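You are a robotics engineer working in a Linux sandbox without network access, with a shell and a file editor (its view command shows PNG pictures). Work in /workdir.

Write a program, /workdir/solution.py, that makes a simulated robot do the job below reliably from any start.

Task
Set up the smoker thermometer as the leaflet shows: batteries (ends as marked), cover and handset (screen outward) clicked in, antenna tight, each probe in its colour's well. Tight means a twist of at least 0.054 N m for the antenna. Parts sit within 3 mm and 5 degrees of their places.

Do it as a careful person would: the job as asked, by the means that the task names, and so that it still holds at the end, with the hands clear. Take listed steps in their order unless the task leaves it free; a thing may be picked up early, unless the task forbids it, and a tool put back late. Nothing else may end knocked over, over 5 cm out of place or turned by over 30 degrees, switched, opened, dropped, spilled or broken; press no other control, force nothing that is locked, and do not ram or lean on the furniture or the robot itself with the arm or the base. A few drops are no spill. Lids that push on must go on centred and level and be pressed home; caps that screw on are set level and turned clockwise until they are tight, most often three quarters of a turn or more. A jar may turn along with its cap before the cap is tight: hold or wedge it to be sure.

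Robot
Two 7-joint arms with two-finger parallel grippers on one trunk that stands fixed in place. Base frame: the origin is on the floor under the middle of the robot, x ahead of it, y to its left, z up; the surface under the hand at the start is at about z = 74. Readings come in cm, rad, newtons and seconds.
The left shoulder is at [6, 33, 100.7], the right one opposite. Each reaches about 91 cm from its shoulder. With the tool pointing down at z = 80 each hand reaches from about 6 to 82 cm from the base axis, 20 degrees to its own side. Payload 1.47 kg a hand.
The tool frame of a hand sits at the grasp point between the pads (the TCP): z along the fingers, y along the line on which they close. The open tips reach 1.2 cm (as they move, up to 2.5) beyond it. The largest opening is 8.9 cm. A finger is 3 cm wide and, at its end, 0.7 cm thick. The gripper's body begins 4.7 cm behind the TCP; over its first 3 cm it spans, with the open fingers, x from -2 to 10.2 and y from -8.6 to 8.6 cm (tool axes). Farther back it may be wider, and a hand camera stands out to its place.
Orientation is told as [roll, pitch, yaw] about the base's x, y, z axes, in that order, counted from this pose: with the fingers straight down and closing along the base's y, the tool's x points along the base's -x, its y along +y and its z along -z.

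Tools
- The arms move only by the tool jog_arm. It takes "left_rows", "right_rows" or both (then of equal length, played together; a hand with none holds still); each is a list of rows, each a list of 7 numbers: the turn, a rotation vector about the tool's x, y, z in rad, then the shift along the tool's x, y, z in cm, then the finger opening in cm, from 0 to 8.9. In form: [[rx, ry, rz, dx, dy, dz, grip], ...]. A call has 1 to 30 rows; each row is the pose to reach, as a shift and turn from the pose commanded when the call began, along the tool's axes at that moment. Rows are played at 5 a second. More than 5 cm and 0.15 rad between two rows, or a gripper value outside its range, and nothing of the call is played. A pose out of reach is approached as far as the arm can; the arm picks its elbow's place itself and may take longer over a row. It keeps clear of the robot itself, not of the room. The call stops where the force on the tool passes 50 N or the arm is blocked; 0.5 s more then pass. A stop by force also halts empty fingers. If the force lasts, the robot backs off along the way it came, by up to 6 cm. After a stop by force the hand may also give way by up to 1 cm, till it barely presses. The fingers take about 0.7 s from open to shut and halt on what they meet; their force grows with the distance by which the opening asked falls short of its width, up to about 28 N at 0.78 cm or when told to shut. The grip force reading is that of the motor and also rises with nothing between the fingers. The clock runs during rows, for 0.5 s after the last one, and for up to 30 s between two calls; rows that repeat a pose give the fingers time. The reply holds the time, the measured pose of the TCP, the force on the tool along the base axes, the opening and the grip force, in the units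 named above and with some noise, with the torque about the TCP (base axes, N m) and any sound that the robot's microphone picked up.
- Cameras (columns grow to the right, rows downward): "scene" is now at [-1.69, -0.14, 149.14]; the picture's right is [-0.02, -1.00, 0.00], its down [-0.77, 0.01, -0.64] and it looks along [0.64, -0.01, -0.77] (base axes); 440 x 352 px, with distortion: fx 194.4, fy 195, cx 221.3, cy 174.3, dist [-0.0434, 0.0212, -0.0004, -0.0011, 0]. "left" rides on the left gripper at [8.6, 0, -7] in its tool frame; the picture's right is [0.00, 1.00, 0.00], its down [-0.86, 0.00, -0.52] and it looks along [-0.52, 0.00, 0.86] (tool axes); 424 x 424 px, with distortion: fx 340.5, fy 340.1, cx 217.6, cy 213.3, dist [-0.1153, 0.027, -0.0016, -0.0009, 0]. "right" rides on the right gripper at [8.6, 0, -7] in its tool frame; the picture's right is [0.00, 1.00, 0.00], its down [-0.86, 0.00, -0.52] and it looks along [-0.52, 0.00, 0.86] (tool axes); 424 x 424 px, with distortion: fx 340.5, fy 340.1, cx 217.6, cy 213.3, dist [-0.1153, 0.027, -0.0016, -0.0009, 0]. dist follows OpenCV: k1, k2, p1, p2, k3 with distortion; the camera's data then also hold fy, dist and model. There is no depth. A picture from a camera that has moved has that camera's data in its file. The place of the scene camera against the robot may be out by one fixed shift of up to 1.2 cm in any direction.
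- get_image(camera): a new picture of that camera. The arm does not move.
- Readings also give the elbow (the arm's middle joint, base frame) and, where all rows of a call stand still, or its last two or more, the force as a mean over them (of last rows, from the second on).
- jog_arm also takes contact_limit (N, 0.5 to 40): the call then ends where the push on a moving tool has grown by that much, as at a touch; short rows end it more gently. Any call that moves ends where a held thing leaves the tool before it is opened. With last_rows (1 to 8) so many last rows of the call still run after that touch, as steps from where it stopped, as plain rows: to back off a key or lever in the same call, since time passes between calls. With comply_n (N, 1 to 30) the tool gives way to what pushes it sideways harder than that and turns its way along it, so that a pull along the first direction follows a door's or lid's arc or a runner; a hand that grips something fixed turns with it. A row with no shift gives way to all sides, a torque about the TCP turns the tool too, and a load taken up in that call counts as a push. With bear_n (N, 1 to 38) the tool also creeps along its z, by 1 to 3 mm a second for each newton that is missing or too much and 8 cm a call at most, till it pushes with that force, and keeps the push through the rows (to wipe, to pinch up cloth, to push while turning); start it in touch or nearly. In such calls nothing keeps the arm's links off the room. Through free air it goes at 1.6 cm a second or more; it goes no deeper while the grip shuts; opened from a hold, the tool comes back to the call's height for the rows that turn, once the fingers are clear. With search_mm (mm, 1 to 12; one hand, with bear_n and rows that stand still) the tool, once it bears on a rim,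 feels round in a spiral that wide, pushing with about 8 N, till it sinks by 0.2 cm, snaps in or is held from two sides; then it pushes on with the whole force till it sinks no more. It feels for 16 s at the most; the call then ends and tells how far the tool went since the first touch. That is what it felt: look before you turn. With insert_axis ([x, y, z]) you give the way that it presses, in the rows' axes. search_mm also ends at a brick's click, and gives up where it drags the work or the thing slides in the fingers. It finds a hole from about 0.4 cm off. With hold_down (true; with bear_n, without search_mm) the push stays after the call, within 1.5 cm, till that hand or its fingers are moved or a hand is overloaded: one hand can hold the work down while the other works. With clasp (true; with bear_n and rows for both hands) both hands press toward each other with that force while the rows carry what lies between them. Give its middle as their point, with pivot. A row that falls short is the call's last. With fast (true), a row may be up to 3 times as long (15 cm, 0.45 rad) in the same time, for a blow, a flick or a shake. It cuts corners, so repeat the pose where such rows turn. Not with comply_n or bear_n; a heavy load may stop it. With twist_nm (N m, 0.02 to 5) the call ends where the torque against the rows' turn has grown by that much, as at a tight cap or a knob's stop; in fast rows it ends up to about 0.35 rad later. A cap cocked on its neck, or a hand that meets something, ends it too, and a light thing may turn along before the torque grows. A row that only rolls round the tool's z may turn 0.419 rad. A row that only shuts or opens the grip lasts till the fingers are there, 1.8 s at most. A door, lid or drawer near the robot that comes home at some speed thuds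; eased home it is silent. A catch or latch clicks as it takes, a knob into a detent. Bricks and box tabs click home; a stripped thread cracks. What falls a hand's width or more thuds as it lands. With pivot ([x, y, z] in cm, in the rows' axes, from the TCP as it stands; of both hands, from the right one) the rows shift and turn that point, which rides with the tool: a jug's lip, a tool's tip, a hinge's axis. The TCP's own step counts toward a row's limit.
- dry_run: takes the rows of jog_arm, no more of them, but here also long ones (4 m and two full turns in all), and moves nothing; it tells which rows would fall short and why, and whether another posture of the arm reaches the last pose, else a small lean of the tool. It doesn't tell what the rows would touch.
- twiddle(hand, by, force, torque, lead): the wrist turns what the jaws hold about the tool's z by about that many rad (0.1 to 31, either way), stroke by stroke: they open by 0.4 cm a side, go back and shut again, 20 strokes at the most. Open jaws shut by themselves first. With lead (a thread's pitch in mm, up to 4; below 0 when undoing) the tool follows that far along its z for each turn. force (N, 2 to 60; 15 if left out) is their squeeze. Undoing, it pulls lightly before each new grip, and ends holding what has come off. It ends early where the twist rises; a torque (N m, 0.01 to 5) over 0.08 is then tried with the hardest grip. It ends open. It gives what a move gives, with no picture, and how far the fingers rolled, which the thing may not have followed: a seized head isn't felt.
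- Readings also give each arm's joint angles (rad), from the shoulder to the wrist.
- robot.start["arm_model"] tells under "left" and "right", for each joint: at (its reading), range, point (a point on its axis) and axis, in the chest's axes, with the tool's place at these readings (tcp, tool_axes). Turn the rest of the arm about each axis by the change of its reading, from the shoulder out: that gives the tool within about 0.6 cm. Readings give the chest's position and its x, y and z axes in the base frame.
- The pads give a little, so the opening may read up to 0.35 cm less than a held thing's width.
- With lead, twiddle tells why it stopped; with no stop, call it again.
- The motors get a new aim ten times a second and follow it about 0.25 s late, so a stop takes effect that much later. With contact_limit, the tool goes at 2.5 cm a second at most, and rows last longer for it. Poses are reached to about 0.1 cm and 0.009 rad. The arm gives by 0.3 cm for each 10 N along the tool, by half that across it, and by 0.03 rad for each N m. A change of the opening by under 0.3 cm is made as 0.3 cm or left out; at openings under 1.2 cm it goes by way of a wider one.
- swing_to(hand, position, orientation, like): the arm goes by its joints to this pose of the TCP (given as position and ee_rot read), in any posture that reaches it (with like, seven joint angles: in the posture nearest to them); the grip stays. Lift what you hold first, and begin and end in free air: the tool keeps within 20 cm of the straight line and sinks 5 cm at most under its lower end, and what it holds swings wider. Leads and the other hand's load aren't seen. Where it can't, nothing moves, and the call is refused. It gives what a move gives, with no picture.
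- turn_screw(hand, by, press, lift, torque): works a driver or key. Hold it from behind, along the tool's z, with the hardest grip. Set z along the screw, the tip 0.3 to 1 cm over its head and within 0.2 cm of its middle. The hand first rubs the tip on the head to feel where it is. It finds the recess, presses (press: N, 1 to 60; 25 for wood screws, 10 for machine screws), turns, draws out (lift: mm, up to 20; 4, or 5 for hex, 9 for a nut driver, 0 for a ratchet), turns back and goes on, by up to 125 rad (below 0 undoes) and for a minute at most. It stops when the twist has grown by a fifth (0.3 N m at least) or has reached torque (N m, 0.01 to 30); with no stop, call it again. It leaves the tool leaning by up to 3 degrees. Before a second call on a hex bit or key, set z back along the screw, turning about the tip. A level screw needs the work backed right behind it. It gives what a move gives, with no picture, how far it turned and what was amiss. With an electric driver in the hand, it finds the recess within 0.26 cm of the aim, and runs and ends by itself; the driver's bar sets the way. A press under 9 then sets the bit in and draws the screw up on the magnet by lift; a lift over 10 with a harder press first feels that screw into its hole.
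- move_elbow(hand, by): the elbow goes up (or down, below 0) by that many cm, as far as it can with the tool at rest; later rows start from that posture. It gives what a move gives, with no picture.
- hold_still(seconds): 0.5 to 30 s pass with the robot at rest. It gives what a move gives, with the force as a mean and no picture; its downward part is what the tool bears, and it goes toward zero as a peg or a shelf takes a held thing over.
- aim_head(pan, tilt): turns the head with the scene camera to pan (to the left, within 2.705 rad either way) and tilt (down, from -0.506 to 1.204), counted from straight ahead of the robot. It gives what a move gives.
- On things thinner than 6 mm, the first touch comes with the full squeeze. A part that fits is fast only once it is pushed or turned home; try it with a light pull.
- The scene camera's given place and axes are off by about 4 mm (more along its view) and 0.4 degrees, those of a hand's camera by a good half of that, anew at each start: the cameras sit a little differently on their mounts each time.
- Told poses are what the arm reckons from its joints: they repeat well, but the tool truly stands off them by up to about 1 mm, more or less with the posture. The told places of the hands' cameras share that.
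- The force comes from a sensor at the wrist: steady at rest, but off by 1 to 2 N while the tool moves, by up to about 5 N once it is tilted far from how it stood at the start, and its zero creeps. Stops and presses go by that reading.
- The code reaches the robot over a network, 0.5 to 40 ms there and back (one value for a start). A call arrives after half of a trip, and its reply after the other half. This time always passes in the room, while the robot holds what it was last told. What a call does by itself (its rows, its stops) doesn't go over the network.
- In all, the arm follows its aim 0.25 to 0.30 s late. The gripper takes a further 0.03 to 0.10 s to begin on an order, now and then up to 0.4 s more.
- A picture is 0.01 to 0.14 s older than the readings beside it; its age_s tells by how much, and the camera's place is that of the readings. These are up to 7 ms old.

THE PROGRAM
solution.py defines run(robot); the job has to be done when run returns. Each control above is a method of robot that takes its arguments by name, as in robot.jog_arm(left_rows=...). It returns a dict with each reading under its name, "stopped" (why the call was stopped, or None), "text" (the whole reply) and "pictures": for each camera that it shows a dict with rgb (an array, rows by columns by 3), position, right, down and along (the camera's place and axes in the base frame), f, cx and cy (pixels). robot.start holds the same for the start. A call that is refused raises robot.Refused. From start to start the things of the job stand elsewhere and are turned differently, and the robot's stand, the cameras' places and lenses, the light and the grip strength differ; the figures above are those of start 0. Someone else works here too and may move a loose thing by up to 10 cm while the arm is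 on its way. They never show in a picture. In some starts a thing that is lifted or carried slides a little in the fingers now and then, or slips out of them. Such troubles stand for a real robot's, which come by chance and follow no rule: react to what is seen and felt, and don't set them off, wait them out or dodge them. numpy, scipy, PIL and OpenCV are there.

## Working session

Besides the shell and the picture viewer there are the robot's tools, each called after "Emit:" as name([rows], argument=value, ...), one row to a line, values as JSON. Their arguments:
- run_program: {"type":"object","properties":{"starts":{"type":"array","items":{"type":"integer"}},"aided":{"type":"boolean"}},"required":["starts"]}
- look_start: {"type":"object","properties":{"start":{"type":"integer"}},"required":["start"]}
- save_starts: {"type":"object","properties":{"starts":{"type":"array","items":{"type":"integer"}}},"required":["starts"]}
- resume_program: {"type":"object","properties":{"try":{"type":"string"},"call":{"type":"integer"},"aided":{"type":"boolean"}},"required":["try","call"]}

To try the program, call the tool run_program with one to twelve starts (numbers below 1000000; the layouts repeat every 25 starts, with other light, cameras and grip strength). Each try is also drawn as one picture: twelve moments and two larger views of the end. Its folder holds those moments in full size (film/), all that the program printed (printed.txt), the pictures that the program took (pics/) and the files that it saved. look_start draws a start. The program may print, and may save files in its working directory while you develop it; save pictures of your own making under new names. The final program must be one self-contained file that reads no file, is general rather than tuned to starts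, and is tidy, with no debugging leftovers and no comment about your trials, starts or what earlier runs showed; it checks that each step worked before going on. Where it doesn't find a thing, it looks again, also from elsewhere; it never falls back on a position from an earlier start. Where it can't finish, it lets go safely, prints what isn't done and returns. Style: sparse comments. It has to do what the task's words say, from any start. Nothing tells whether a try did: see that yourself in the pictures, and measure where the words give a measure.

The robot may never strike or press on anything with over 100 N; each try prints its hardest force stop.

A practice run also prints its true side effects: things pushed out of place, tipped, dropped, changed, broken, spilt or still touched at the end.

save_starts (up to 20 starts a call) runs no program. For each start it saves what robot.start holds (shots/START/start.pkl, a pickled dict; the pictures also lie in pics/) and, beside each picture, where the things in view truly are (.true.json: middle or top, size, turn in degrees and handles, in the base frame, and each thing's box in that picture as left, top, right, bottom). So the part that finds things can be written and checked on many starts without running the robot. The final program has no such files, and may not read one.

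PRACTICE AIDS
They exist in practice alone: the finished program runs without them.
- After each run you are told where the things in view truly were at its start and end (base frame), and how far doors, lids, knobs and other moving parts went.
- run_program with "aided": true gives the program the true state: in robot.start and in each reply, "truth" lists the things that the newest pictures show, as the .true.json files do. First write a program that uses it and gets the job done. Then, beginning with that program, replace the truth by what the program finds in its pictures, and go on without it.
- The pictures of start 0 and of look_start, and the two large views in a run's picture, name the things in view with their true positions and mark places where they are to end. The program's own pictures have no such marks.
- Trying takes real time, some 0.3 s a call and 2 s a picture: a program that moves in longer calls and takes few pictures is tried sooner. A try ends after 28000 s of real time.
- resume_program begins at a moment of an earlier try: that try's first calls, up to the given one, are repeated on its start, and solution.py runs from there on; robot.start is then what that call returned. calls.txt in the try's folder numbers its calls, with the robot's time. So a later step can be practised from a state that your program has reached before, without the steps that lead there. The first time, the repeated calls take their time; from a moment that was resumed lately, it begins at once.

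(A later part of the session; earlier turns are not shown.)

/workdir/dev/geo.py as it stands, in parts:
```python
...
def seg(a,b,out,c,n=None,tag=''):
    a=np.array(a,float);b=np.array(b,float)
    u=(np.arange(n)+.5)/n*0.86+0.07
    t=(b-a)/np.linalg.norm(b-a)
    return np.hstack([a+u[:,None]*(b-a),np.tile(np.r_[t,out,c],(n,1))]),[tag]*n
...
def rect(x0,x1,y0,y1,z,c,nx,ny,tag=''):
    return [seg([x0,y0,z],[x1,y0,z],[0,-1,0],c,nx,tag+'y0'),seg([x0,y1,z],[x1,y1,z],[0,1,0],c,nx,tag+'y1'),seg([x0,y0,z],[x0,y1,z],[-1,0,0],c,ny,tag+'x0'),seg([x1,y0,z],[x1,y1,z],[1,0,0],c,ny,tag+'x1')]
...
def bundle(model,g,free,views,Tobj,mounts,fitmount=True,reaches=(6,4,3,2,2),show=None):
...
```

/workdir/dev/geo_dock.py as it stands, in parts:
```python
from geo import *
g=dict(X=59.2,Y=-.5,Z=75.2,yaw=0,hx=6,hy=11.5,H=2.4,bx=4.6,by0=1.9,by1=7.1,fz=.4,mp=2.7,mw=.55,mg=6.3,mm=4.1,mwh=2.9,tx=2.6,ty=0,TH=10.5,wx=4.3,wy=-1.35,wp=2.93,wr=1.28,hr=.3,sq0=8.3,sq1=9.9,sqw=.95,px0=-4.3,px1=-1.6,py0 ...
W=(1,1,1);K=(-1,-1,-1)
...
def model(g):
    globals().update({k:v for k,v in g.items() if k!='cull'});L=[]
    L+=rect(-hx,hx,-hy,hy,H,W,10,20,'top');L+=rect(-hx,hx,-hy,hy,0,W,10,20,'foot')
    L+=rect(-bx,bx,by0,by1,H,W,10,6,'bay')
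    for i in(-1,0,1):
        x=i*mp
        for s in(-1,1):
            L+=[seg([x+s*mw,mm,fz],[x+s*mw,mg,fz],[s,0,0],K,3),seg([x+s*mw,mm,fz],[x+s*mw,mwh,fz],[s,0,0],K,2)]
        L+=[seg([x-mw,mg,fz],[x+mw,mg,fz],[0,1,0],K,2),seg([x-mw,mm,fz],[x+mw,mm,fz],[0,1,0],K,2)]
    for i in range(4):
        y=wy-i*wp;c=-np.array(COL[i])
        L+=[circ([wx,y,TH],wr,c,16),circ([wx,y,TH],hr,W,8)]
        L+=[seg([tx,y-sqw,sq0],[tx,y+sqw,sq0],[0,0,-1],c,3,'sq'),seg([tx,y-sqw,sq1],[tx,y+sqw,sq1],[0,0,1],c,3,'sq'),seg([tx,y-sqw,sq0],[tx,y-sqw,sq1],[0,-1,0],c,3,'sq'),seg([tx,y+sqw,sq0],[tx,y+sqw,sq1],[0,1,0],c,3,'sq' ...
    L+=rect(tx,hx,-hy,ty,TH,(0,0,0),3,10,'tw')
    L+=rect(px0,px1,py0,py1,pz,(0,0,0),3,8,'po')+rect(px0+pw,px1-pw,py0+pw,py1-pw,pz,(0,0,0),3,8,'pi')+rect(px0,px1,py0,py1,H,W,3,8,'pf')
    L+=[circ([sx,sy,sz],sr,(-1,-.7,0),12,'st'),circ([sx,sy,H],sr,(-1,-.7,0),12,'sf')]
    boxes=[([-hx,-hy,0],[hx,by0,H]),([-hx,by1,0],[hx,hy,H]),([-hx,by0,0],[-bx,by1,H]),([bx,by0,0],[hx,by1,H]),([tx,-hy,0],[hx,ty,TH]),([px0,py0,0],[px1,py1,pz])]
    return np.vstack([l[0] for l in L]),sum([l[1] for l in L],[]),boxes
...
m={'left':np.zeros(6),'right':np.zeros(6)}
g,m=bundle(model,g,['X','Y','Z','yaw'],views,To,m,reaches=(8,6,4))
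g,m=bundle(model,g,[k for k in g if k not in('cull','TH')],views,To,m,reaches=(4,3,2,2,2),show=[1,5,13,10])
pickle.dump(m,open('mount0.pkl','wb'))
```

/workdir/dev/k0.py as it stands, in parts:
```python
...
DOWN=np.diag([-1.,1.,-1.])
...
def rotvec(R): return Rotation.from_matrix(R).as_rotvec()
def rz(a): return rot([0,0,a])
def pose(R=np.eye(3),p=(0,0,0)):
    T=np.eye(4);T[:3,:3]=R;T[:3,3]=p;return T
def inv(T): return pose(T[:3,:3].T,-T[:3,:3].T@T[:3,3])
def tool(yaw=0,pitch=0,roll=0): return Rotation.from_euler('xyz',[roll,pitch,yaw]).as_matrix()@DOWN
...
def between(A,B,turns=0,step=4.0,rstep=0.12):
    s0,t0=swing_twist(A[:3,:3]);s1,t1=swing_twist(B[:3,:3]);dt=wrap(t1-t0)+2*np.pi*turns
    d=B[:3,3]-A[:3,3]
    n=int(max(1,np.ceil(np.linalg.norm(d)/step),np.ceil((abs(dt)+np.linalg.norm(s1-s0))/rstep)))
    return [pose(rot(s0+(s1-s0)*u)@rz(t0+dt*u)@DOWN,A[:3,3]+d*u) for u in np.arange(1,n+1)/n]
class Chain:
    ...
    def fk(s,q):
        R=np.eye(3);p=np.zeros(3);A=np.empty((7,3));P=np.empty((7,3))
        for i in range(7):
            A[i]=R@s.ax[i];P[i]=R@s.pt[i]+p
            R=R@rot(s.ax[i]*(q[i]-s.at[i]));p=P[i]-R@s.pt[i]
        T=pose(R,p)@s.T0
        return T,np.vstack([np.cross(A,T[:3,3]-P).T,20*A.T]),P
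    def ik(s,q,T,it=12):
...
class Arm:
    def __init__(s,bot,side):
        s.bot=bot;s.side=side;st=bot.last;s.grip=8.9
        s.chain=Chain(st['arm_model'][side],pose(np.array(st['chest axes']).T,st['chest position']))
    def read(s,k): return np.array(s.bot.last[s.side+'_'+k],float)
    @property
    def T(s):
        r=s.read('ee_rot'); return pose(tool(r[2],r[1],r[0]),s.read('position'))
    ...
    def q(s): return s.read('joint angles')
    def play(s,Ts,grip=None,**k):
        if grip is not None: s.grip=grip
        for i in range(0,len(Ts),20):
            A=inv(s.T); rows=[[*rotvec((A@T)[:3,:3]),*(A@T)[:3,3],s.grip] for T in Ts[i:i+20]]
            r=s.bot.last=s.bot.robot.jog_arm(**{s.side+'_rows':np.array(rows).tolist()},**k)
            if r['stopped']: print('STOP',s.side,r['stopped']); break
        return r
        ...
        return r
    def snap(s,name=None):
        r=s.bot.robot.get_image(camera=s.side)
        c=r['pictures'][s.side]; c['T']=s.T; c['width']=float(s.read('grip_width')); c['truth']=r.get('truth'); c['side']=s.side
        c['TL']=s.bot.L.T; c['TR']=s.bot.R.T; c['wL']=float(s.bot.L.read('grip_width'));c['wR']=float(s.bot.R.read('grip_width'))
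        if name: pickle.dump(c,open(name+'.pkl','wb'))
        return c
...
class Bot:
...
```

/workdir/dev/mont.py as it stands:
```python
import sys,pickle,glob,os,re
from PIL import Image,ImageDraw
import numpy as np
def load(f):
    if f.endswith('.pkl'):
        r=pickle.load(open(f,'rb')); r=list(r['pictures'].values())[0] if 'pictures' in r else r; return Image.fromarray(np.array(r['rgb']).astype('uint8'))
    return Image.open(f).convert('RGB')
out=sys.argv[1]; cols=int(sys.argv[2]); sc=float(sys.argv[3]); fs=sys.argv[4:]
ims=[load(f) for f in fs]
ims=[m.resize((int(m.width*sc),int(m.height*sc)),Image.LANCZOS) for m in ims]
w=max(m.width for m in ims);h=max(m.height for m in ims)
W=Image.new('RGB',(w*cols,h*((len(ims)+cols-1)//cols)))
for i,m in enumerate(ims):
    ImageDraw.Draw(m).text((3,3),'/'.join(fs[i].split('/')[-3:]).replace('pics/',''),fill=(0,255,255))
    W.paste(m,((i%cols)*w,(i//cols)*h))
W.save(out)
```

View /workdir/v/a.png

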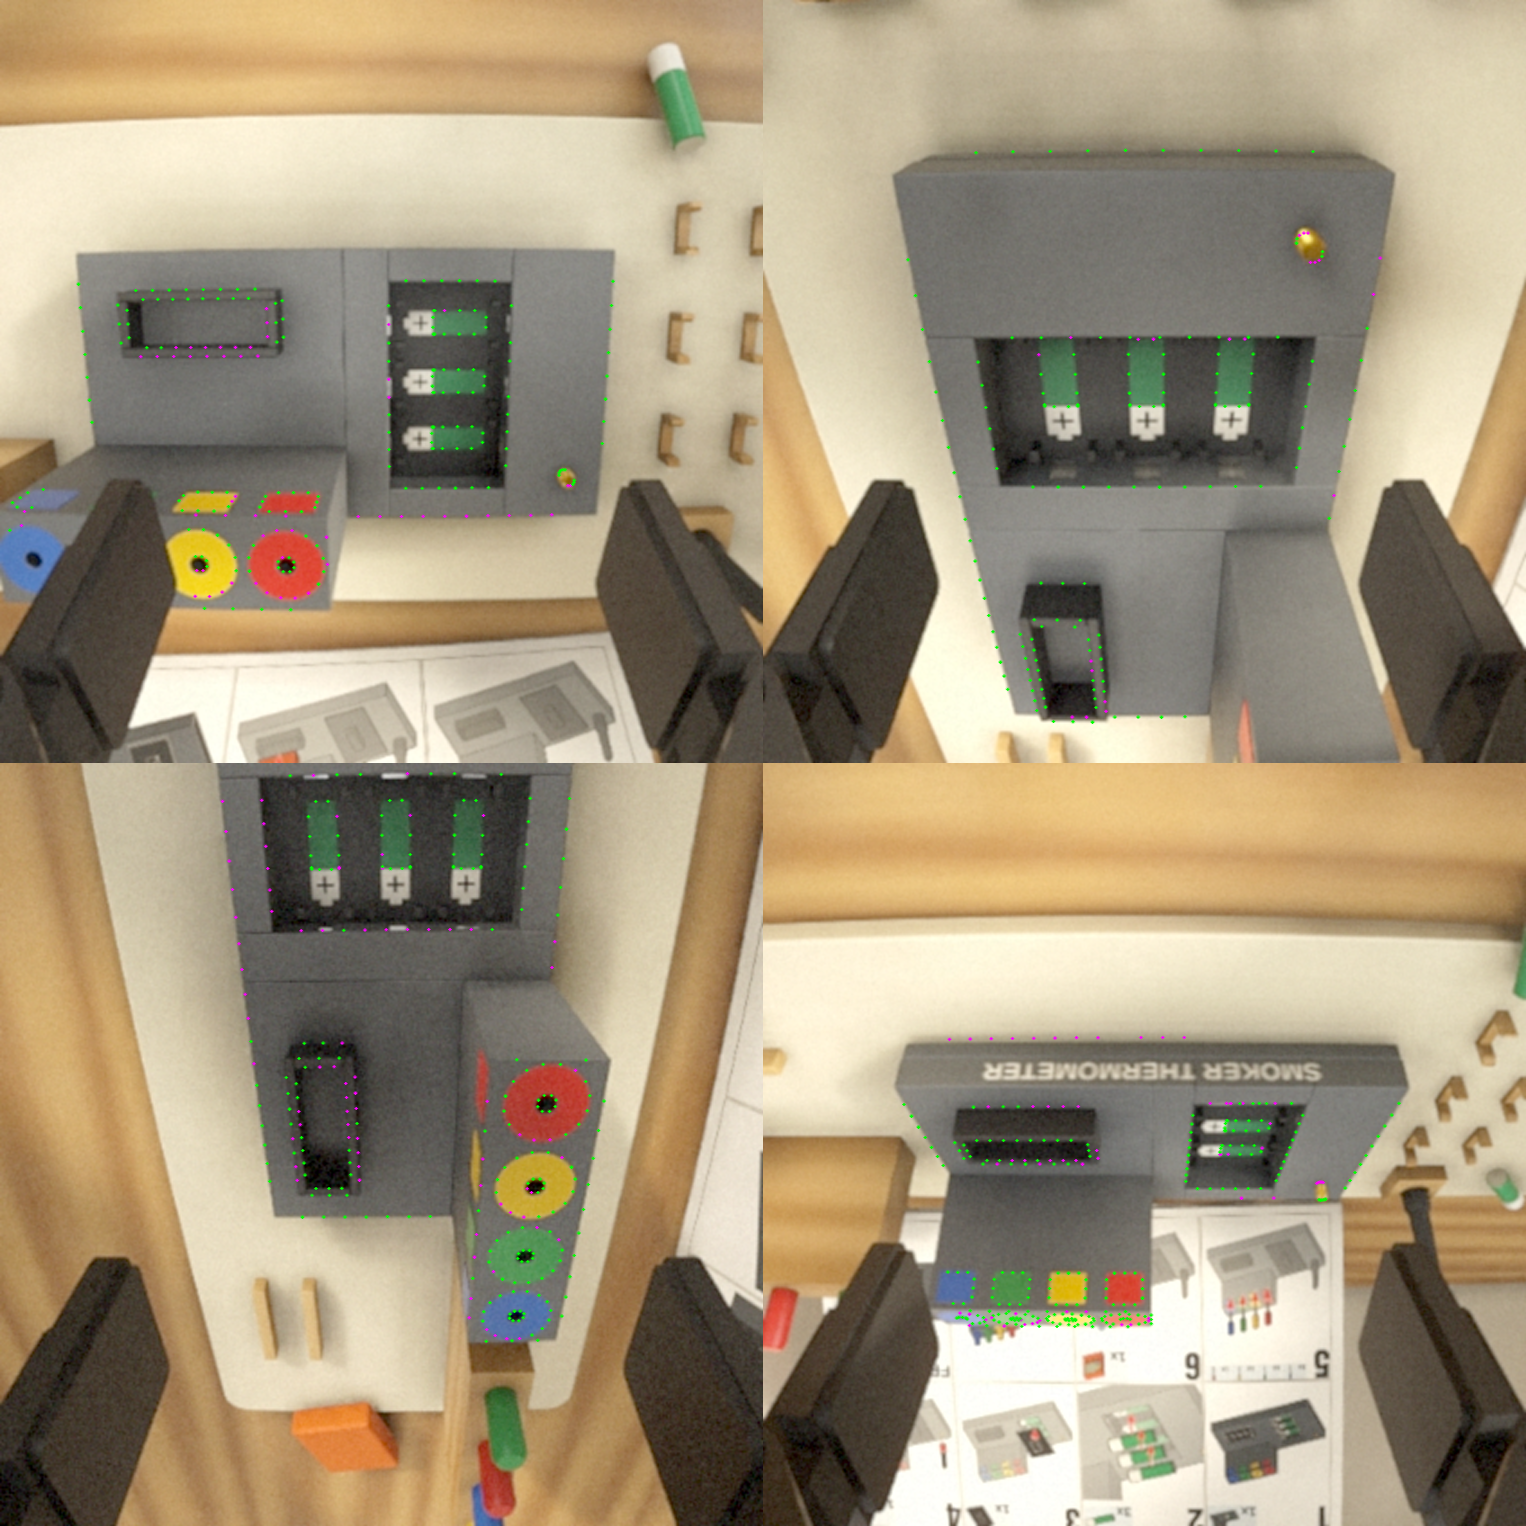

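```bash
cd /workdir/dev; python3 - <<'E'
s=open('geo_dock.py').read()
s=s.replace("hx=6,hy=11.5,H=2.4","z0=.4,hx=6,hy=11.5,H=2.8").replace("fz=.4","fz=1.2").replace("mm=4.1,mwh=2.9","mm=3.95,mwh=2.9").replace("rect(-hx,hx,-hy,hy,0,W","rect(-hx,hx,-hy,hy,z0,W").replace("pz=4.0","pz=4.4").replace("sz=3.1","sz=3.7").replace("sx=4.2,sy=9.8","sx=4.0,sy=9.8").replace("sq0=8.3,sq1=9.9","sq0=8.45,sq1=10.15").replace("wy=-1.35,wp=2.93","wy=-1.4,wp=2.9")
s=s.replace("seg([x+s*mw,mm,fz],[x+s*mw,mwh,fz],[s,0,0],K,2)]","seg([x+s*mw,mm,fz],[x+s*mw,mm-1,fz],[s,0,0],K,2),seg([x+s*mw,mwh,fz],[x+s*.3,mwh,fz],[0,-1,0],K,1)]")
s=s.replace("not in('cull','TH')","not in('cull','TH','hx','hy')")
s=s.replace("pickle.dump(m,","""
import copy
V=[dict(c,side=c['side']+str(i)) for i,c in enumerate(views)]
mm_={c['side']:m[c['side'].rstrip('0123456789')].copy() for c in V}
g2,m2=bundle(model,g,[],V,To,mm_,reaches=(3,2))
for c in V: print(c['side'],np.round(m2[c['side']],3),c['age_s'],np.round(inv(c['T'])@np.r_[c['position'],1],2))
pickle.dump(m,""")
open('geo_dock.py','w').write(s)
E
time python3 geo_dock.py | cut -c1-900
```

```text
median res [0.48, 0.61, 0.69, 0.7, 0.42, 0.74, 1.41, 0.53, 1.19, 0.93, 0.48, 0.51, 1.57, 0.79, 0.5, 0.56, 0.5, 0.89]
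{'X': 59.195, 'Y': -0.457, 'Z': 75.241, 'yaw': -0.005}
{'left': array([ 3.243e-01,  2.059e-01, -7.240e-01,  1.000e-04,  2.000e-04,
        3.400e-03]), 'right': array([-0.1117,  0.0416,  0.3035,  0.0038, -0.0065,  0.0077])}
median res [0.46, 0.35, 0.4, 0.37, 0.23, 0.28, 1.14, 0.57, 0.44, 0.57, 0.35, 0.48, 1.6, 0.52, 0.26, 0.61, 0.38, 0.33]
{'X': 59.196, 'Y': -0.425, 'Z': 75.234, 'yaw': -0.004, 'z0': 0.225, 'H': 2.738, 'bx': 4.623, 'by0': 1.911, 'by1': 7.15, 'fz': 1.173, 'mp': 2.711, 'mw': 0.532, 'mg': 6.301, 'mm': 3.902, 'mwh': 2.792, 'tx': 2.57, 'ty': -0.09, 'wx': 4.319, 'wy': -1.447, 'wp': 2.91, 'wr': 1.257, 'hr': 0.274, 'sq0': 8.49, 'sq1': 10.164, 'sqw': 0.928, 'px0': -4.379, 'px1': -1.671, 'py0': -9.095, 'py1': -2.6, 'pz': 4.328, 'pw': 0.369, 'sx': 4.002, 'sy': 9.824, 'sr': 0.217, 'sz': 3.695}
{'left': array([ 3.686e-01,  1.720e-01, -7.402e-01, -1.800e-03,  1.000e-04,
        3.700e-03]), 'right': array([-0.0924,  0.0268,  0.2791,  0.0033, -0.0056,  0.0079])}
median res [0.16, 0.18, 0.17, 0.2, 0.15, 0.18, 0.34, 0.18, 0.21, 0.19, 0.22, 0.18, 0.22, 0.17, 0.15, 0.16, 0.14, 0.22]
{}
{'left0': array([ 0.3768,  0.1961, -0.7472, -0.0022,  0.0011,  0.0027]), 'left1': array([ 0.3305,  0.0645, -0.6901, -0.0044,  0.001 ,  0.0008]), 'left10': array([ 0.5377,  0.2605, -0.7144,  0.0026, -0.0035,  0.0024]), 'left2': array([ 3.952e-01,  1.592e-01, -6.756e-01, -2.900e-03, -2.000e-04,
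        3.100e-03]), 'left3': array([ 0.3232,  0.1523, -0.7764, -0.0047,  0.0015,  0.008 ]), 'left4': array([ 0.3991,  0.1421, -0.7103, -0.0018, -0.0023,  0.0026]), 'left5': array([ 0.3645,  0.2605, -0.7046,  0.0029, -0.0015,  0.0057]), 'left6': array([ 0.317 ,  0.2707, -0.746 ,  0.0026, -0.0026,  0.0056]), 'left7': array([ 0.373 ,  0.1623, -0.7336, -0.0044,  0.0009,  0.0031]), 'left8': array([ 0.12  , -0.3081, -0.6099, -0.0215,  0.0111,  0.0014]), 'left9': array([ 0.4853,  0.1907, -0.6077,  0.0018, -0.0059, -0.0029]), 'right11': array([ 0.0066, -0.0093,  0.3793,  0.0043, -0.0103,  0.0082]), 'right12': array([-0.1925, -0.0238,  0.2998, -0.0009, -0.0086,  0.0043]), 'right13': array([-0.0666,  0.0494,  0.3106,  0.0029, -0.0058,  0.0072]), 'right14': array([ 0.0014, -0.0269,  0.3121,  0.0007, -0.0098,  0.0092]), 'right15': array([-0.0146, -0.0601,  0.4089,  0.004 , -0.0115,  0.0054]), 'righ
left0 [ 0.377  0.196 -0.747 -0.002  0.001  0.003] 0.076 [ 8.51 -0.04 -7.06  1.  ]
left1 [ 0.331  0.065 -0.69  -0.004  0.001  0.001] 0.1 [ 8.51 -0.   -7.07  1.  ]
left2 [ 0.395  0.159 -0.676 -0.003 -0.     0.003] 0.082 [ 8.53 -0.05 -7.04  1.  ]
left3 [ 0.323  0.152 -0.776 -0.005  0.002  0.008] 0.074 [ 8.62 -0.02 -7.03  1.  ]
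left4 [ 0.399  0.142 -0.71  -0.002 -0.002  0.003] 0.073 [ 8.58  0.05 -7.05  1.  ]
left5 [ 0.364  0.261 -0.705  0.003 -0.001  0.006] 0.098 [ 8.59  0.06 -7.05  1.  ]
left6 [ 0.317  0.271 -0.746  0.003 -0.003  0.006] 0.079 [ 8.61  0.04 -7.09  1.  ]
left7 [ 0.373  0.162 -0.734 -0.004  0.001  0.003] 0.076 [ 8.59  0.01 -7.07  1.  ]
left8 [ 0.12  -0.308 -0.61  -0.021  0.011  0.001] 0.097 [ 8.5  -0.07 -7.05  1.  ]
left9 [ 0.485  0.191 -0.608  0.002 -0.006 -0.003] 0.093 [ 8.53 -0.   -7.04  1.  ]
left10 [ 0.538  0.26  -0.714  0.003 -0.004  0.002] 0.075 [ 8.52  0.01 -7.02  1.  ]
right11 [ 0.007 -0.009  0.379  0.004 -0.01   0.008] 0.101 [ 8.6  -0.01 -7.05  1.  ]
right12 [-0.192 -0.024  0.3   -0.001 -0.009  0.004] 0.102 [ 8.64 -0.04 -7.05  1.  ]
right13 [-0.067  0.049  0.311  0.003 -0.006  0.007] 0.077 [ 8.51 -0.07 -7.07  1.  ]
right14 [ 0.001 -0.027  0.312  0.001 -0.01   0.009] 0.076 [ 8.5   0.06 -7.05  1.  ]
right15 [-0.015 -0.06   0.409  0.004 -0.012  0.005] 0.102 [ 8.56  0.06 -7.05  1.  ]
right16 [-0.199 -0.003  0.348  0.004 -0.005  0.005] 0.079 [ 8.62  0.09 -7.04  1.  ]
right17 [-0.342  0.219  0.391  0.01  -0.001  0.006] 0.079 [ 8.62 -0.03 -7.04  1.  ]
real	0m10.920s
user	0m14.871s
sys	0m0.224s
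```

```bash
cd /workdir; python3 - <<'E'
s=open('dev/k0.py').read()
a=s.index("    def play(s,Ts");b=s.index("    def snap(")
s=s[:a]+'''    def call(s,name,**k):
        r=s.bot.last=getattr(s.bot.robot,name)(**k)
        extra=[l for l in r['text'].split('\\n') if not l.startswith(('left_','right_','time_s','chest','head pan')) and 'joints allow' not in l]
        if extra or r['stopped']: print('  [%s]'%name,r['stopped'],'|',extra)
        return r
    def play(s,Ts,grip=None,**k):
        if grip is not None: s.grip=grip
        for i in range(0,len(Ts),20):
            A=inv(s.cmd); rows=[[*rotvec((A@T)[:3,:3]),*(A@T)[:3,3],s.grip] for T in Ts[i:i+20]]
            r=s.call('jog_arm',**{s.side+'_rows':np.array(rows).tolist()},**k)
            s.cmd=Ts[i:i+20][-1]
            if r['stopped'] or np.linalg.norm(s.cmd[:3,3]-s.T[:3,3])>0.6 or 'bear_n' in k: s.cmd=s.T
            if r['stopped']: break
        return r
    def line(s,T,grip=None,step=2,hold=0,**k):
        return s.play(between(s.cmd,T,0,step)+[T]*hold,grip,**k)
    def shift(s,d,grip=None,**k):
        return s.line(pose(p=d)@s.cmd,grip,**k)
    def posture(s,T):
        best=None
        for q7 in(-2,0,2):
            d=T[:3,3]-s.chain.pt[0];az=np.arctan2(d[1],d[0])
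            q=np.array([-az if s.side=='left' else az,0.3,0,1.5,0,1.2,q7])
            q=s.chain.ik(q,T,30)[0]
            for _ in range(6):
                J=s.chain.fk(q)[1];n=np.linalg.svd(J)[2][-1]
                if abs(n[2])>0.15: q=s.chain.ik(q-n*np.clip(q[2]/n[2],-.4,.4),T,10)[0]
            q,e=s.chain.ik(q,T,10);c=e*10+abs(q[6])
            if best is None or c<best[0]: best=c,q,e
        return best[1:]
    def go(s,T,grip=None,**k):
        if grip is not None and grip!=s.grip: s.play([s.cmd],grip)
        q,e=s.posture(T);t0=s.bot.last['time_s']
        s.call('swing_to',hand=s.side,position=T[:3,3].tolist(),orientation=Rotation.from_matrix(T[:3,:3]@DOWN).as_euler('xyz').tolist(),like=q.tolist())
        s.cmd=T
        print('go',s.side,np.round(T[:3,3],1),'err %.2f'%e,'dt %.1f'%(s.bot.last['time_s']-t0),'miss',np.round(s.T[:3,3]-T[:3,3],2),np.round(rotvec(s.T[:3,:3]@T[:3,:3].T),3),np.round(q,2),np.round(s.q-q,2))
    def say(s,tag,D=0):
        print('%-10s'%tag,'t %.1f'%s.bot.last['time_s'],np.round(s.T[:3,3]-D,2),'cmd',np.round(s.cmd[:3,3]-D,2),'rot',s.read('ee_rot'),'F',s.read('force'),'M',s.read('torque'),'w',s.read('grip_width'),s.read('finger_force'))
'''+s[b:]
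s=s.replace("st['chest position']))\n","st['chest position']));s.cmd=s.T\n")
s+='''
def tip(w): return 1.2+np.sqrt(5.5**2-(w/2-.9)**2)-4.204
def truth(c,name,D=0):
    for t in c['truth']:
        if name in t['name']: print('    truth',t['name'],np.round(np.array(t['centre'])-D,2),t['yaw'],t['tilt'],np.round(np.array(t['foot_top_z'])-75.2,1))
'''
open('dev/k0.py','w').write(s)
E
cat dev/k0.py > solution.py; cat >> solution.py <<'E'
def run(robot):
    b=Bot(robot);L=b.L;R=b.R
    D=np.array([59.2,-0.5,75.2]);rad=np.radians
    L.go(pose(tool(rad(41)),D+[9.3,24.6,14]),3.5)
    L.say('above',D)
    for i in range(3):
        c=L.snap(); print(c['position'],c['along']); L.call('hold_still',seconds=0.5); L.say('still',D)
    q=L.q
    L.play([L.cmd@pose(rz(a)) for a in(.3,.6,.9)]); print(np.round(L.q-q,2))
    L.play([L.cmd@pose(rz(-a)) for a in(.3,.6,.9)]); print(np.round(L.q-q,2))
    L.line(pose(tool(rad(41)),D+[9.3,24.6,7]),hold=2);L.say('pre',D);L.snap('b0')
    L.line(pose(tool(rad(41)),D+[9.3,24.6,2.75]),contact_limit=5);L.say('down',D);L.snap('b1')
    L.play([L.cmd],0);L.say('shut',D)
    L.shift([0,0,12],step=3);L.say('lift',D);c=L.snap('b2');truth(c,'battery',D)
    L.go(pose(tool(rad(-90)),D+[2.7,4.5,14]))
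    L.line(pose(tool(rad(-90)),D+[2.7,4.5,7]),hold=2);L.say('over',D);c=L.snap('b3');truth(c,'battery',D)
    L.line(pose(tool(rad(-90)),D+[2.7,4.5,3.6]),contact_limit=3,step=.2);L.say('touch',D);c=L.snap('b4');truth(c,'battery',D)
    for f in(5,10,15,20,25):
        L.play([L.cmd]*5,bear_n=f);L.say('bear%d'%f,D)
    c=L.snap('b5');truth(c,'battery',D)
    L.play([L.cmd],2.0);L.say('open',D)
    L.shift([0,0,6]);c=L.snap('b6');truth(c,'battery',D);truth(c,'dock',D)
E
```

```text
(no output)
```

Emit:
run_program(starts=[0], aided=true)

```text
start 0: the program ran to its end; ended at 38 s after 31 calls; force stops 0; side effects: none; picture: runs/007_start0/film.png
truly, at the start (base frame, cm): red probe middle [63.7, -21.0, 81.6], turned -90.0 degrees; yellow probe middle [63.7, -29.0, 81.6], turned -90.0 degrees; green probe middle [63.7, -17.0, 81.6], turned -90.0 degrees; blue probe middle [63.7, -25.0, 81.6], turned -90.0 degrees; battery middle [40.5, 23.8, 74.7], turned -90.0 degrees; battery middle [46.3, 14.4, 75.6], turned -172.0 degrees; battery middle [68.5, 24.1, 75.9], turned 41.0 degrees; battery cover middle [56.9, 28.0, 76.3], turned 148.0 degrees; antenna middle [67.7, 17.0, 79.1], turned -90.0 degrees; handset middle [55.6, -34.1, 75.7], turned 15.0 degrees; thermometer dock middle [59.2, -0.5, 80.4], turned -90.0 degrees; cream prep board middle [59.2, -0.5, 79.2], turned -90.0 degrees
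truly, at the end (base frame, cm): red probe middle [63.7, -21.0, 81.6], turned -90.0 degrees; yellow probe middle [63.7, -29.0, 81.6], turned -90.0 degrees; green probe middle [63.7, -17.0, 81.6], turned -90.0 degrees; blue probe middle [63.7, -25.0, 81.6], turned -90.0 degrees; battery middle [40.5, 23.8, 74.7], turned -90.0 degrees; battery middle [46.3, 14.3, 75.6], turned -172.0 degrees; battery middle [62.0, 4.0, 77.7], turned -90.0 degrees; battery cover middle [56.9, 28.0, 76.3], turned 148.0 degrees; antenna middle [67.7, 17.0, 79.1], turned -90.0 degrees; handset middle [55.6, -34.2, 75.7], turned 15.0 degrees; thermometer dock middle [59.2, -0.5, 80.4], turned -90.0 degrees; cream prep board middle [59.2, -0.5, 79.2], turned -90.0 degrees; thermometer leaflet middle [84.7, -6.4, 87.3], turned -87.0 degrees
  0.03] [-0.003  0.002  0.002] [0.48 0.61 0.   1.4  0.   1.12 2.05] [ 0. -0. -0.  0.  0.  0. -0.]
over       t 23.0 [2.7  4.46 6.97] cmd [2.7 4.5 7. ] rot [-0.002 -0.002 -1.571] F [0.2 0.  0.2] M [-0.01  0.03  0.  ] w 1.4 28.1
    truth battery [-18.7  24.3  -0.5] -90.0 109 [-1.4  0.4]
    truth battery [-12.9  14.9   0.4] -172.0 24 [-1.3  2.1]
    truth battery [2.7 4.4 5. ] -90.0 11 [4.2 5.9]
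    truth battery cover [-2.3 28.5  1.1] 148.0 0 [0.  2.2]
  [jog_arm] stopped in row 16 (left hand): the force on the tool changed by as much as was asked; the commanded pose now lies on the row's line, as far along as the tool got | ["stopped in row 16 (left hand): the force on the tool changed by as much as was asked; the commanded pose now lies on the row's line, as far along as the tool got"]
touch      t 26.7 [2.73 4.52 4.49] cmd [2.73 4.52 4.49] rot [-0.002 -0.002 -1.571] F [-0.1  0.3  0.6] M [-0.02  0.    0.  ] w 1.4 27.5
    truth battery [-18.7  24.3  -0.5] -90.0 109 [-1.4  0.4]
    truth battery [-12.9  14.9   0.4] -172.0 24 [-1.3  2.1]
    truth battery [2.7 4.5 2.5] -90.0 11 [1.7 3.4]
    truth battery cover [-2.3 28.5  1.1] 148.0 0 [0.  2.2]
bear5      t 28.3 [2.73 4.52 4.49] cmd [2.73 4.52 4.49] rot [ 0.002 -0.004 -1.571] F [-2.7  1.7  5.1] M [-0.02  0.    0.  ] w 1.4 27.9
bear10     t 29.9 [2.74 4.52 4.48] cmd [2.74 4.52 4.48] rot [ 0.005 -0.003 -1.571] F [-6.   3.2 10. ] M [ 0.02 -0.05  0.01] w 1.4 27.8
bear15     t 31.5 [2.75 4.51 4.47] cmd [2.75 4.51 4.47] rot [ 0.009 -0.003 -1.569] F [-9.   4.6 14.7] M [ 0.04 -0.09  0.  ] w 1.4 28.0
bear20     t 33.0 [2.75 4.51 4.46] cmd [2.75 4.51 4.46] rot [ 0.014 -0.005 -1.569] F [-11.    6.   20.1] M [ 0.03 -0.19 -0.01] w 1.4 28.2
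bear25     t 34.6 [2.77 4.5  4.45] cmd [2.77 4.5  4.45] rot [ 0.018 -0.005 -1.569] F [-13.8   7.6  24.9] M [ 0.05 -0.18  0.  ] w 1.4 27.9
    truth battery [-18.7  24.3  -0.5] -90.0 109 [-1.4  0.4]
    truth battery [-12.9  14.8   0.4] -172.0 24 [-1.3  2.1]
    truth battery [2.8 4.5 2.5] -90.0 12 [1.6 3.4]
    truth battery cover [-2.3 28.5  1.1] 148.0 0 [0.  2.2]
open       t 36.5 [2.77 4.52 4.46] cmd [2.77 4.5  4.45] rot [ 0.018 -0.005 -1.569] F [ 0.3  0.4 -0.1] M [-0.06  0.04 -0.01] w 2.0 0.0
    truth battery [-18.7  24.3  -0.5] -90.0 109 [-1.4  0.4]
    truth battery [-12.9  14.8   0.4] -172.0 24 [-1.3  2.1]
    truth battery [2.8 4.5 2.5] -90.0 12 [1.6 3.4]
    truth battery cover [-2.3 28.5  1.1] 148.0 0 [0.  2.2]
    truth thermometer dock [0.  0.  5.2] -90.0 0 [ 0.  10.5]
```

```bash
cd /workdir/runs/007_start0; cat printed.txt | cut -c1-400;  python3 ../../dev/mont.py ../../v/a.png 4 0.9 b?.pkl
```

```text
go left [68.5 24.1 89.2] err 0.01 dt 2.1 miss [ 0.05 -0.01  0.01] [-0.003  0.     0.   ] [ 0.14  0.62  0.    1.39  0.    1.13 -2.28] [-0.02  0.    0.02 -0.   -0.01  0.    0.01]
above      t 3.3 [ 9.35 24.59 14.01] cmd [ 9.3 24.6 14. ] rot [-0.002  0.002  0.716] F [ 0.4  0.1 -0.4] M [ 0.    0.06 -0.01] w 3.48 0.1
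[62.11 18.55 96.25] [ 0.3897  0.3403 -0.8558]
still      t 4.4 [ 9.31 24.58 13.98] cmd [ 9.3 24.6 14. ] rot [0.    0.    0.714] F [ 0.1 -0.1 -0.3] M [0.01 0.02 0.  ] w 3.48 0.2
[62.06 18.51 96.22] [ 0.3912  0.3411 -0.8548]
still      t 5.4 [ 9.31 24.58 13.99] cmd [ 9.3 24.6 14. ] rot [0.    0.    0.714] F [ 0.  -0.1 -0.2] M [0.01 0.   0.  ] w 3.48 0.0
[62.06 18.51 96.22] [ 0.3912  0.3411 -0.8548]
still      t 6.5 [ 9.31 24.58 13.99] cmd [ 9.3 24.6 14. ] rot [0.    0.    0.714] F [ 0.1 -0.1 -0.3] M [0.01 0.02 0.  ] w 3.48 0.1
[-0.22  0.03  0.32 -0.01 -0.21  0.02 -0.79]
[-0.12  0.01  0.17 -0.01 -0.11  0.01  0.06]
pre        t 10.8 [ 9.3  24.58  6.99] cmd [ 9.3 24.6  7. ] rot [0.    0.002 0.716] F [ 0.6 -0.1  0.2] M [ 0.    0.09 -0.01] w 3.48 0.0
down       t 13.1 [ 9.26 24.57  2.73] cmd [ 9.3  24.6   2.75] rot [0.002 0.003 0.716] F [-0.1  0.1 -0.2] M [-0.01 -0.01 -0.01] w 3.48 0.0
shut       t 14.1 [ 9.29 24.58  2.76] cmd [ 9.3  24.6   2.75] rot [0.    0.002 0.716] F [0.  0.2 0.2] M [-0.01 -0.03 -0.01] w 1.4 28.2
lift       t 15.6 [ 9.28 24.62 14.79] cmd [ 9.3  24.6  14.75] rot [0.    0.003 0.716] F [0.4 0.  0.3] M [ 0.    0.06 -0.01] w 1.4 28.5
    truth battery [-18.7  24.3  -0.5] -90.0 109 [-1.4  0.4]
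    truth battery [-12.9  14.9   0.4] -172.0 24 [-1.3  2.1]
    truth battery [ 9.3 24.6 12.7] 41.0 11 [11.9 13.6]
    truth battery cover [-2.3 28.5  1.1] 148.0 0 [0.  2.2]
go left [61.9  4.  89.2] err 0.00 dt 5.6 miss [-0.02 -0.02  0.03] [-0.003  0.002  0.002] [0.48 0.61 0.   1.4  0.   1.12 2.05] [ 0. -0. -0.  0.  0.  0. -0.]
over       t 23.0 [2.7  4.46 6.97] cmd [2.7 4.5 7. ] rot [-0.002 -0.002 -1.571] F [0.2 0.  0.2] M [-0.01  0.03  0.  ] w 1.4 28.1
    truth battery [-18.7  24.3  -0.5] -90.0 109 [-1.4  0.4]
    truth battery [-12.9  14.9   0.4] -172.0 24 [-1.3  2.1]
    truth battery [2.7 4.4 5. ] -90.0 11 [4.2 5.9]
    truth battery cover [-2.3 28.5  1.1] 148.0 0 [0.  2.2]
  [jog_arm] stopped in row 16 (left hand): the force on the tool changed by as much as was asked; the commanded pose now lies on the row's line, as far along as the tool got | ["stopped in row 16 (left hand): the force on the tool changed by as much as was asked; the commanded pose now lies on the row's line, as far along as the tool got"]
touch      t 26.7 [2.73 4.52 4.49] cmd [2.73 4.52 4.49] rot [-0.002 -0.002 -1.571] F [-0.1  0.3  0.6] M [-0.02  0.    0.  ] w 1.4 27.5
    truth battery [-18.7  24.3  -0.5] -90.0 109 [-1.4  0.4]
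    truth battery [-12.9  14.9   0.4] -172.0 24 [-1.3  2.1]
    truth battery [2.7 4.5 2.5] -90.0 11 [1.7 3.4]
    truth battery cover [-2.3 28.5  1.1] 148.0 0 [0.  2.2]
bear5      t 28.3 [2.73 4.52 4.49] cmd [2.73 4.52 4.49] rot [ 0.002 -0.004 -1.571] F [-2.7  1.7  5.1] M [-0.02  0.    0.  ] w 1.4 27.9
bear10     t 29.9 [2.74 4.52 4.48] cmd [2.74 4.52 4.48] rot [ 0.005 -0.003 -1.571] F [-6.   3.2 10. ] M [ 0.02 -0.05  0.01] w 1.4 27.8
bear15     t 31.5 [2.75 4.51 4.47] cmd [2.75 4.51 4.47] rot [ 0.009 -0.003 -1.569] F [-9.   4.6 14.7] M [ 0.04 -0.09  0.  ] w 1.4 28.0
bear20     t 33.0 [2.75 4.51 4.46] cmd [2.75 4.51 4.46] rot [ 0.014 -0.005 -1.569] F [-11.    6.   20.1] M [ 0.03 -0.19 -0.01] w 1.4 28.2
bear25     t 34.6 [2.77 4.5  4.45] cmd [2.77 4.5  4.45] rot [ 0.018 -0.005 -1.569] F [-13.8   7.6  24.9] M [ 0.05 -0.18  0.  ] w 1.4 27.9
    truth battery [-18.7  24.3  -0.5] -90.0 109 [-1.4  0.4]
    truth battery [-12.9  14.8   0.4] -172.0 24 [-1.3  2.1]
    truth battery [2.8 4.5 2.5] -90.0 12 [1.6 3.4]
    truth battery cover [-2.3 28.5  1.1] 148.0 0 [0.  2.2]
open       t 36.5 [2.77 4.52 4.46] cmd [2.77 4.5  4.45] rot [ 0.018 -0.005 -1.569] F [ 0.3  0.4 -0.1] M [-0.06  0.04 -0.01] w 2.0 0.0
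    truth battery [-18.7  24.3  -0.5] -90.0 109 [-1.4  0.4]
    truth battery [-12.9  14.8   0.4] -172.0 24 [-1.3  2.1]
    truth battery [2.8 4.5 2.5] -90.0 12 [1.6 3.4]
    truth battery cover [-2.3 28.5  1.1] 148.0 0 [0.  2.2]
    truth thermometer dock [0.  0.  5.2] -90.0 0 [ 0.  10.5]
```

View /workdir/v/a.png

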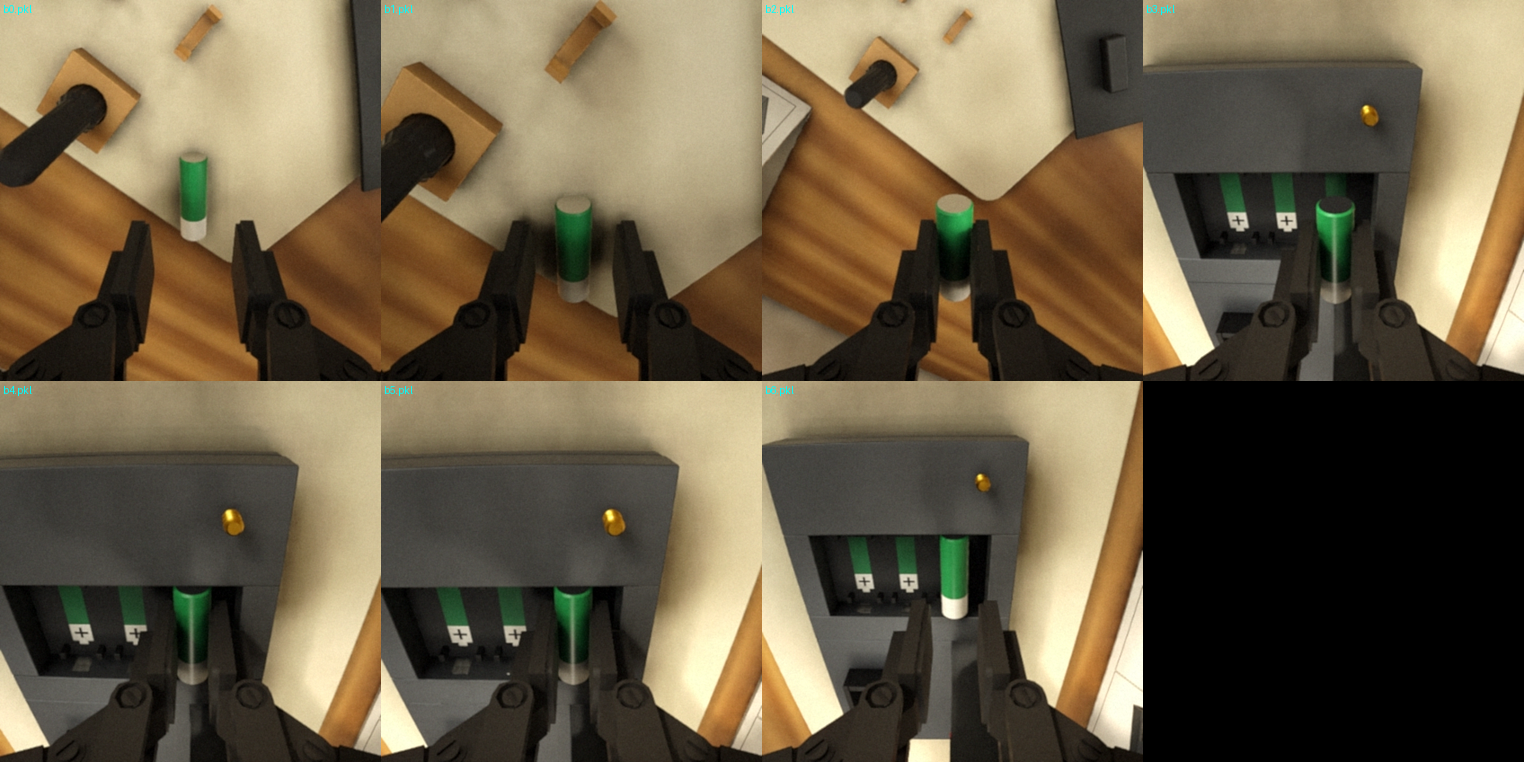

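```bash
cd /workdir; cat dev/k0.py > solution.py; cat >> solution.py <<'E'
def run(robot):
    b=Bot(robot);L=b.L;R=b.R
    D=np.array([59.2,-0.5,75.2]);rad=np.radians
    L.go(pose(tool(rad(0)),D+[-3,6,14]),3.5)
    L.line(pose(tool(rad(0)),D+[3.5,6.5,6]),hold=3);L.snap('c0')
    L.line(pose(tool(rad(0),-.4),D+[0,6.5,6]),hold=3);L.snap('c1')
    L.shift([0,0,10])
    L.go(pose(tool(rad(90)),D+[-2,8,16]),3.5)
    L.line(pose(tool(rad(90)),D+[-2,9,6]),hold=3);L.snap('c2')
    L.shift([0,0,10])
    L.go(pose(tool(rad(41)),D+[9.3,24.6,14]),3.5)
    L.line(pose(tool(rad(41)),D+[9.3,24.6,2.75]))
    L.play([L.cmd],0);L.say('shut',D)
    L.shift([0,0,12],step=3)
    L.go(pose(tool(rad(-90)),D+[0,4.5,14]))
    L.line(pose(tool(rad(-90)),D+[0,4.5,6.5]),hold=2);L.say('over',D);c=L.snap('b3');truth(c,'battery',D)
    L.line(pose(tool(rad(-90)),D+[0,4.5,3.6]),contact_limit=3,step=.2);L.say('touch',D)
    for f in(5,10,15,20,25,30,35):
        try: L.play([L.cmd]*5,bear_n=f,comply_n=1)
        except Exception as e: print(e); L.play([L.cmd]*5,bear_n=f)
        L.say('bear%d'%f,D)
    c=L.snap('b5');truth(c,'battery',D)
    L.play([L.cmd],2.0);L.say('open',D)
    L.shift([0,0,6]);c=L.snap('b6');truth(c,'battery',D);truth(c,'dock',D)
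    L.play([L.cmd],0)
    L.shift([0,0,-7],contact_limit=3,step=.5);L.say('touch',D)
    for f in(5,10,15,20,25,30,35):
        L.play([L.cmd]*5,bear_n=f)
        L.say('bear%d'%f,D)
    L.shift([0,0,4]);c=L.snap('b7');truth(c,'battery',D);truth(c,'dock',D)
E
```

```text
(no output)
```

Emit:
run_program(starts=[0], aided=true)

```text
start 0: the program ran to its end; ended at 61 s after 41 calls; force stops 0; side effects: none; picture: runs/008_start0/film.png
truly, at the start (base frame, cm): red probe middle [63.7, -21.0, 81.6], turned -90.0 degrees; yellow probe middle [63.7, -29.0, 81.6], turned -90.0 degrees; green probe middle [63.7, -17.0, 81.6], turned -90.0 degrees; blue probe middle [63.7, -25.0, 81.6], turned -90.0 degrees; battery middle [40.5, 23.8, 74.7], turned -90.0 degrees; battery middle [46.3, 14.4, 75.6], turned -172.0 degrees; battery middle [68.5, 24.1, 75.9], turned 41.0 degrees; battery cover middle [56.9, 28.0, 76.3], turned 148.0 degrees; antenna middle [67.7, 17.0, 79.1], turned -90.0 degrees; handset middle [55.6, -34.1, 75.7], turned 15.0 degrees; thermometer dock middle [59.2, -0.5, 80.4], turned -90.0 degrees; cream prep board middle [59.2, -0.5, 79.2], turned -90.0 degrees
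truly, at the end (base frame, cm): red probe middle [63.7, -21.0, 81.6], turned -90.0 degrees; yellow probe middle [63.7, -29.0, 81.6], turned -90.0 degrees; green probe middle [63.7, -17.0, 81.6], turned -90.0 degrees; blue probe middle [63.7, -25.0, 81.6], turned -90.0 degrees; battery middle [40.5, 23.8, 74.7], turned -90.0 degrees; battery middle [46.3, 14.3, 75.6], turned -172.0 degrees; battery middle [58.4, 4.2, 77.1], turned -88.0 degrees; battery cover middle [56.9, 28.0, 76.3], turned 148.0 degrees; handset middle [55.6, -34.2, 75.7], turned 15.0 degrees; thermometer dock middle [58.7, -0.3, 80.4], turned -88.0 degrees; cream prep board middle [59.2, -0.5, 79.2], turned -90.0 degrees; thermometer leaflet middle [84.7, -6.4, 87.3], turned -87.0 degrees
.48  3.71] rot [ 0.024 -0.005 -1.574] F [-0.4  0.  33.7] M [0.17 0.2  0.03] w 1.4 28.2
    truth battery [-18.7  24.3  -0.5] -90.0 109 [-1.4  0.4]
    truth battery [-12.9  14.8   0.4] -172.0 24 [-1.3  2.1]
    truth battery [0.  4.4 1.9] -90.0 13 [1.  2.7]
    truth battery cover [-2.3 28.5  1.1] 148.0 0 [0.  2.2]
open       t 45.1 [-0.07  4.48  3.74] cmd [-0.05  4.48  3.71] rot [ 0.024 -0.005 -1.574] F [0.4 0.3 0.4] M [-0.06  0.05  0.  ] w 2.0 0.0
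    truth battery [-18.7  24.3  -0.5] -90.0 109 [-1.4  0.4]
    truth battery [-12.9  14.8   0.4] -172.0 24 [-1.3  2.1]
    truth battery [-0.8  4.7  1.9] -88.0 17 [1.  2.8]
    truth battery cover [-2.3 28.5  1.1] 148.0 0 [0.  2.2]
    truth thermometer dock [-0.6  0.2  5.2] -88.0 0 [ 0.  10.5]
  [jog_arm] stopped in row 6 (left hand): the force on the tool changed by as much as was asked; the commanded pose now lies on the row's line, as far along as the tool got | ["stopped in row 6 (left hand): the force on the tool changed by as much as was asked; the commanded pose now lies on the row's line, as far along as the tool got"]
touch      t 49.0 [-0.91  4.95  5.02] cmd [-0.91  4.95  5.02] rot [ 0.     0.004 -1.574] F [0.2 0.2 0.4] M [-0.02  0.05  0.  ] w 0.0 22.8
bear5      t 50.6 [-0.86  4.94  5.  ] cmd [-0.86  4.94  5.  ] rot [ 0.002  0.002 -1.574] F [-1.4  0.1  4.7] M [-0.03  0.1  -0.01] w 0.0 22.3
bear10     t 52.2 [-0.79  4.95  4.99] cmd [-0.79  4.95  4.99] rot [ 0.005  0.    -1.574] F [-2.8  1.6 10.6] M [-0.01  0.09  0.  ] w 0.0 22.4
bear15     t 53.7 [-0.7   4.92  4.94] cmd [-0.7   4.92  4.94] rot [ 0.007  0.002 -1.572] F [-4.1  2.5 15. ] M [0.06 0.11 0.02] w 0.0 22.1
bear20     t 55.3 [-0.65  4.92  4.94] cmd [-0.65  4.92  4.94] rot [ 0.007  0.002 -1.572] F [-5.8  3.6 20. ] M [0.11 0.19 0.03] w 0.0 22.1
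bear25     t 56.9 [-0.56  4.91  4.96] cmd [-0.56  4.91  4.96] rot [ 0.009  0.002 -1.572] F [-7.   5.1 25.7] M [0.14 0.31 0.02] w 0.0 21.6
bear30     t 58.4 [-0.51  4.91  4.97] cmd [-0.51  4.91  4.97] rot [ 0.011  0.002 -1.571] F [-8.2  5.9 30.2] M [0.18 0.3  0.05] w 0.0 22.7
bear35     t 60.0 [-0.48  4.91  4.96] cmd [-0.48  4.91  4.96] rot [ 0.011  0.002 -1.571] F [-10.1   6.8  35. ] M [0.26 0.39 0.05] w 0.0 22.6
    truth battery [-18.7  24.3  -0.5] -90.0 109 [-1.4  0.4]
    truth battery [-12.9  14.8   0.4] -172.0 23 [-1.3  2.1]
    truth battery [-0.8  4.7  1.9] -88.0 6 [1.1 2.7]
    truth battery cover [-2.3 28.5  1.1] 148.0 0 [0.  2.2]
    truth thermometer dock [-0.5  0.2  5.2] -88.0 0 [ 0.  10.5]
```

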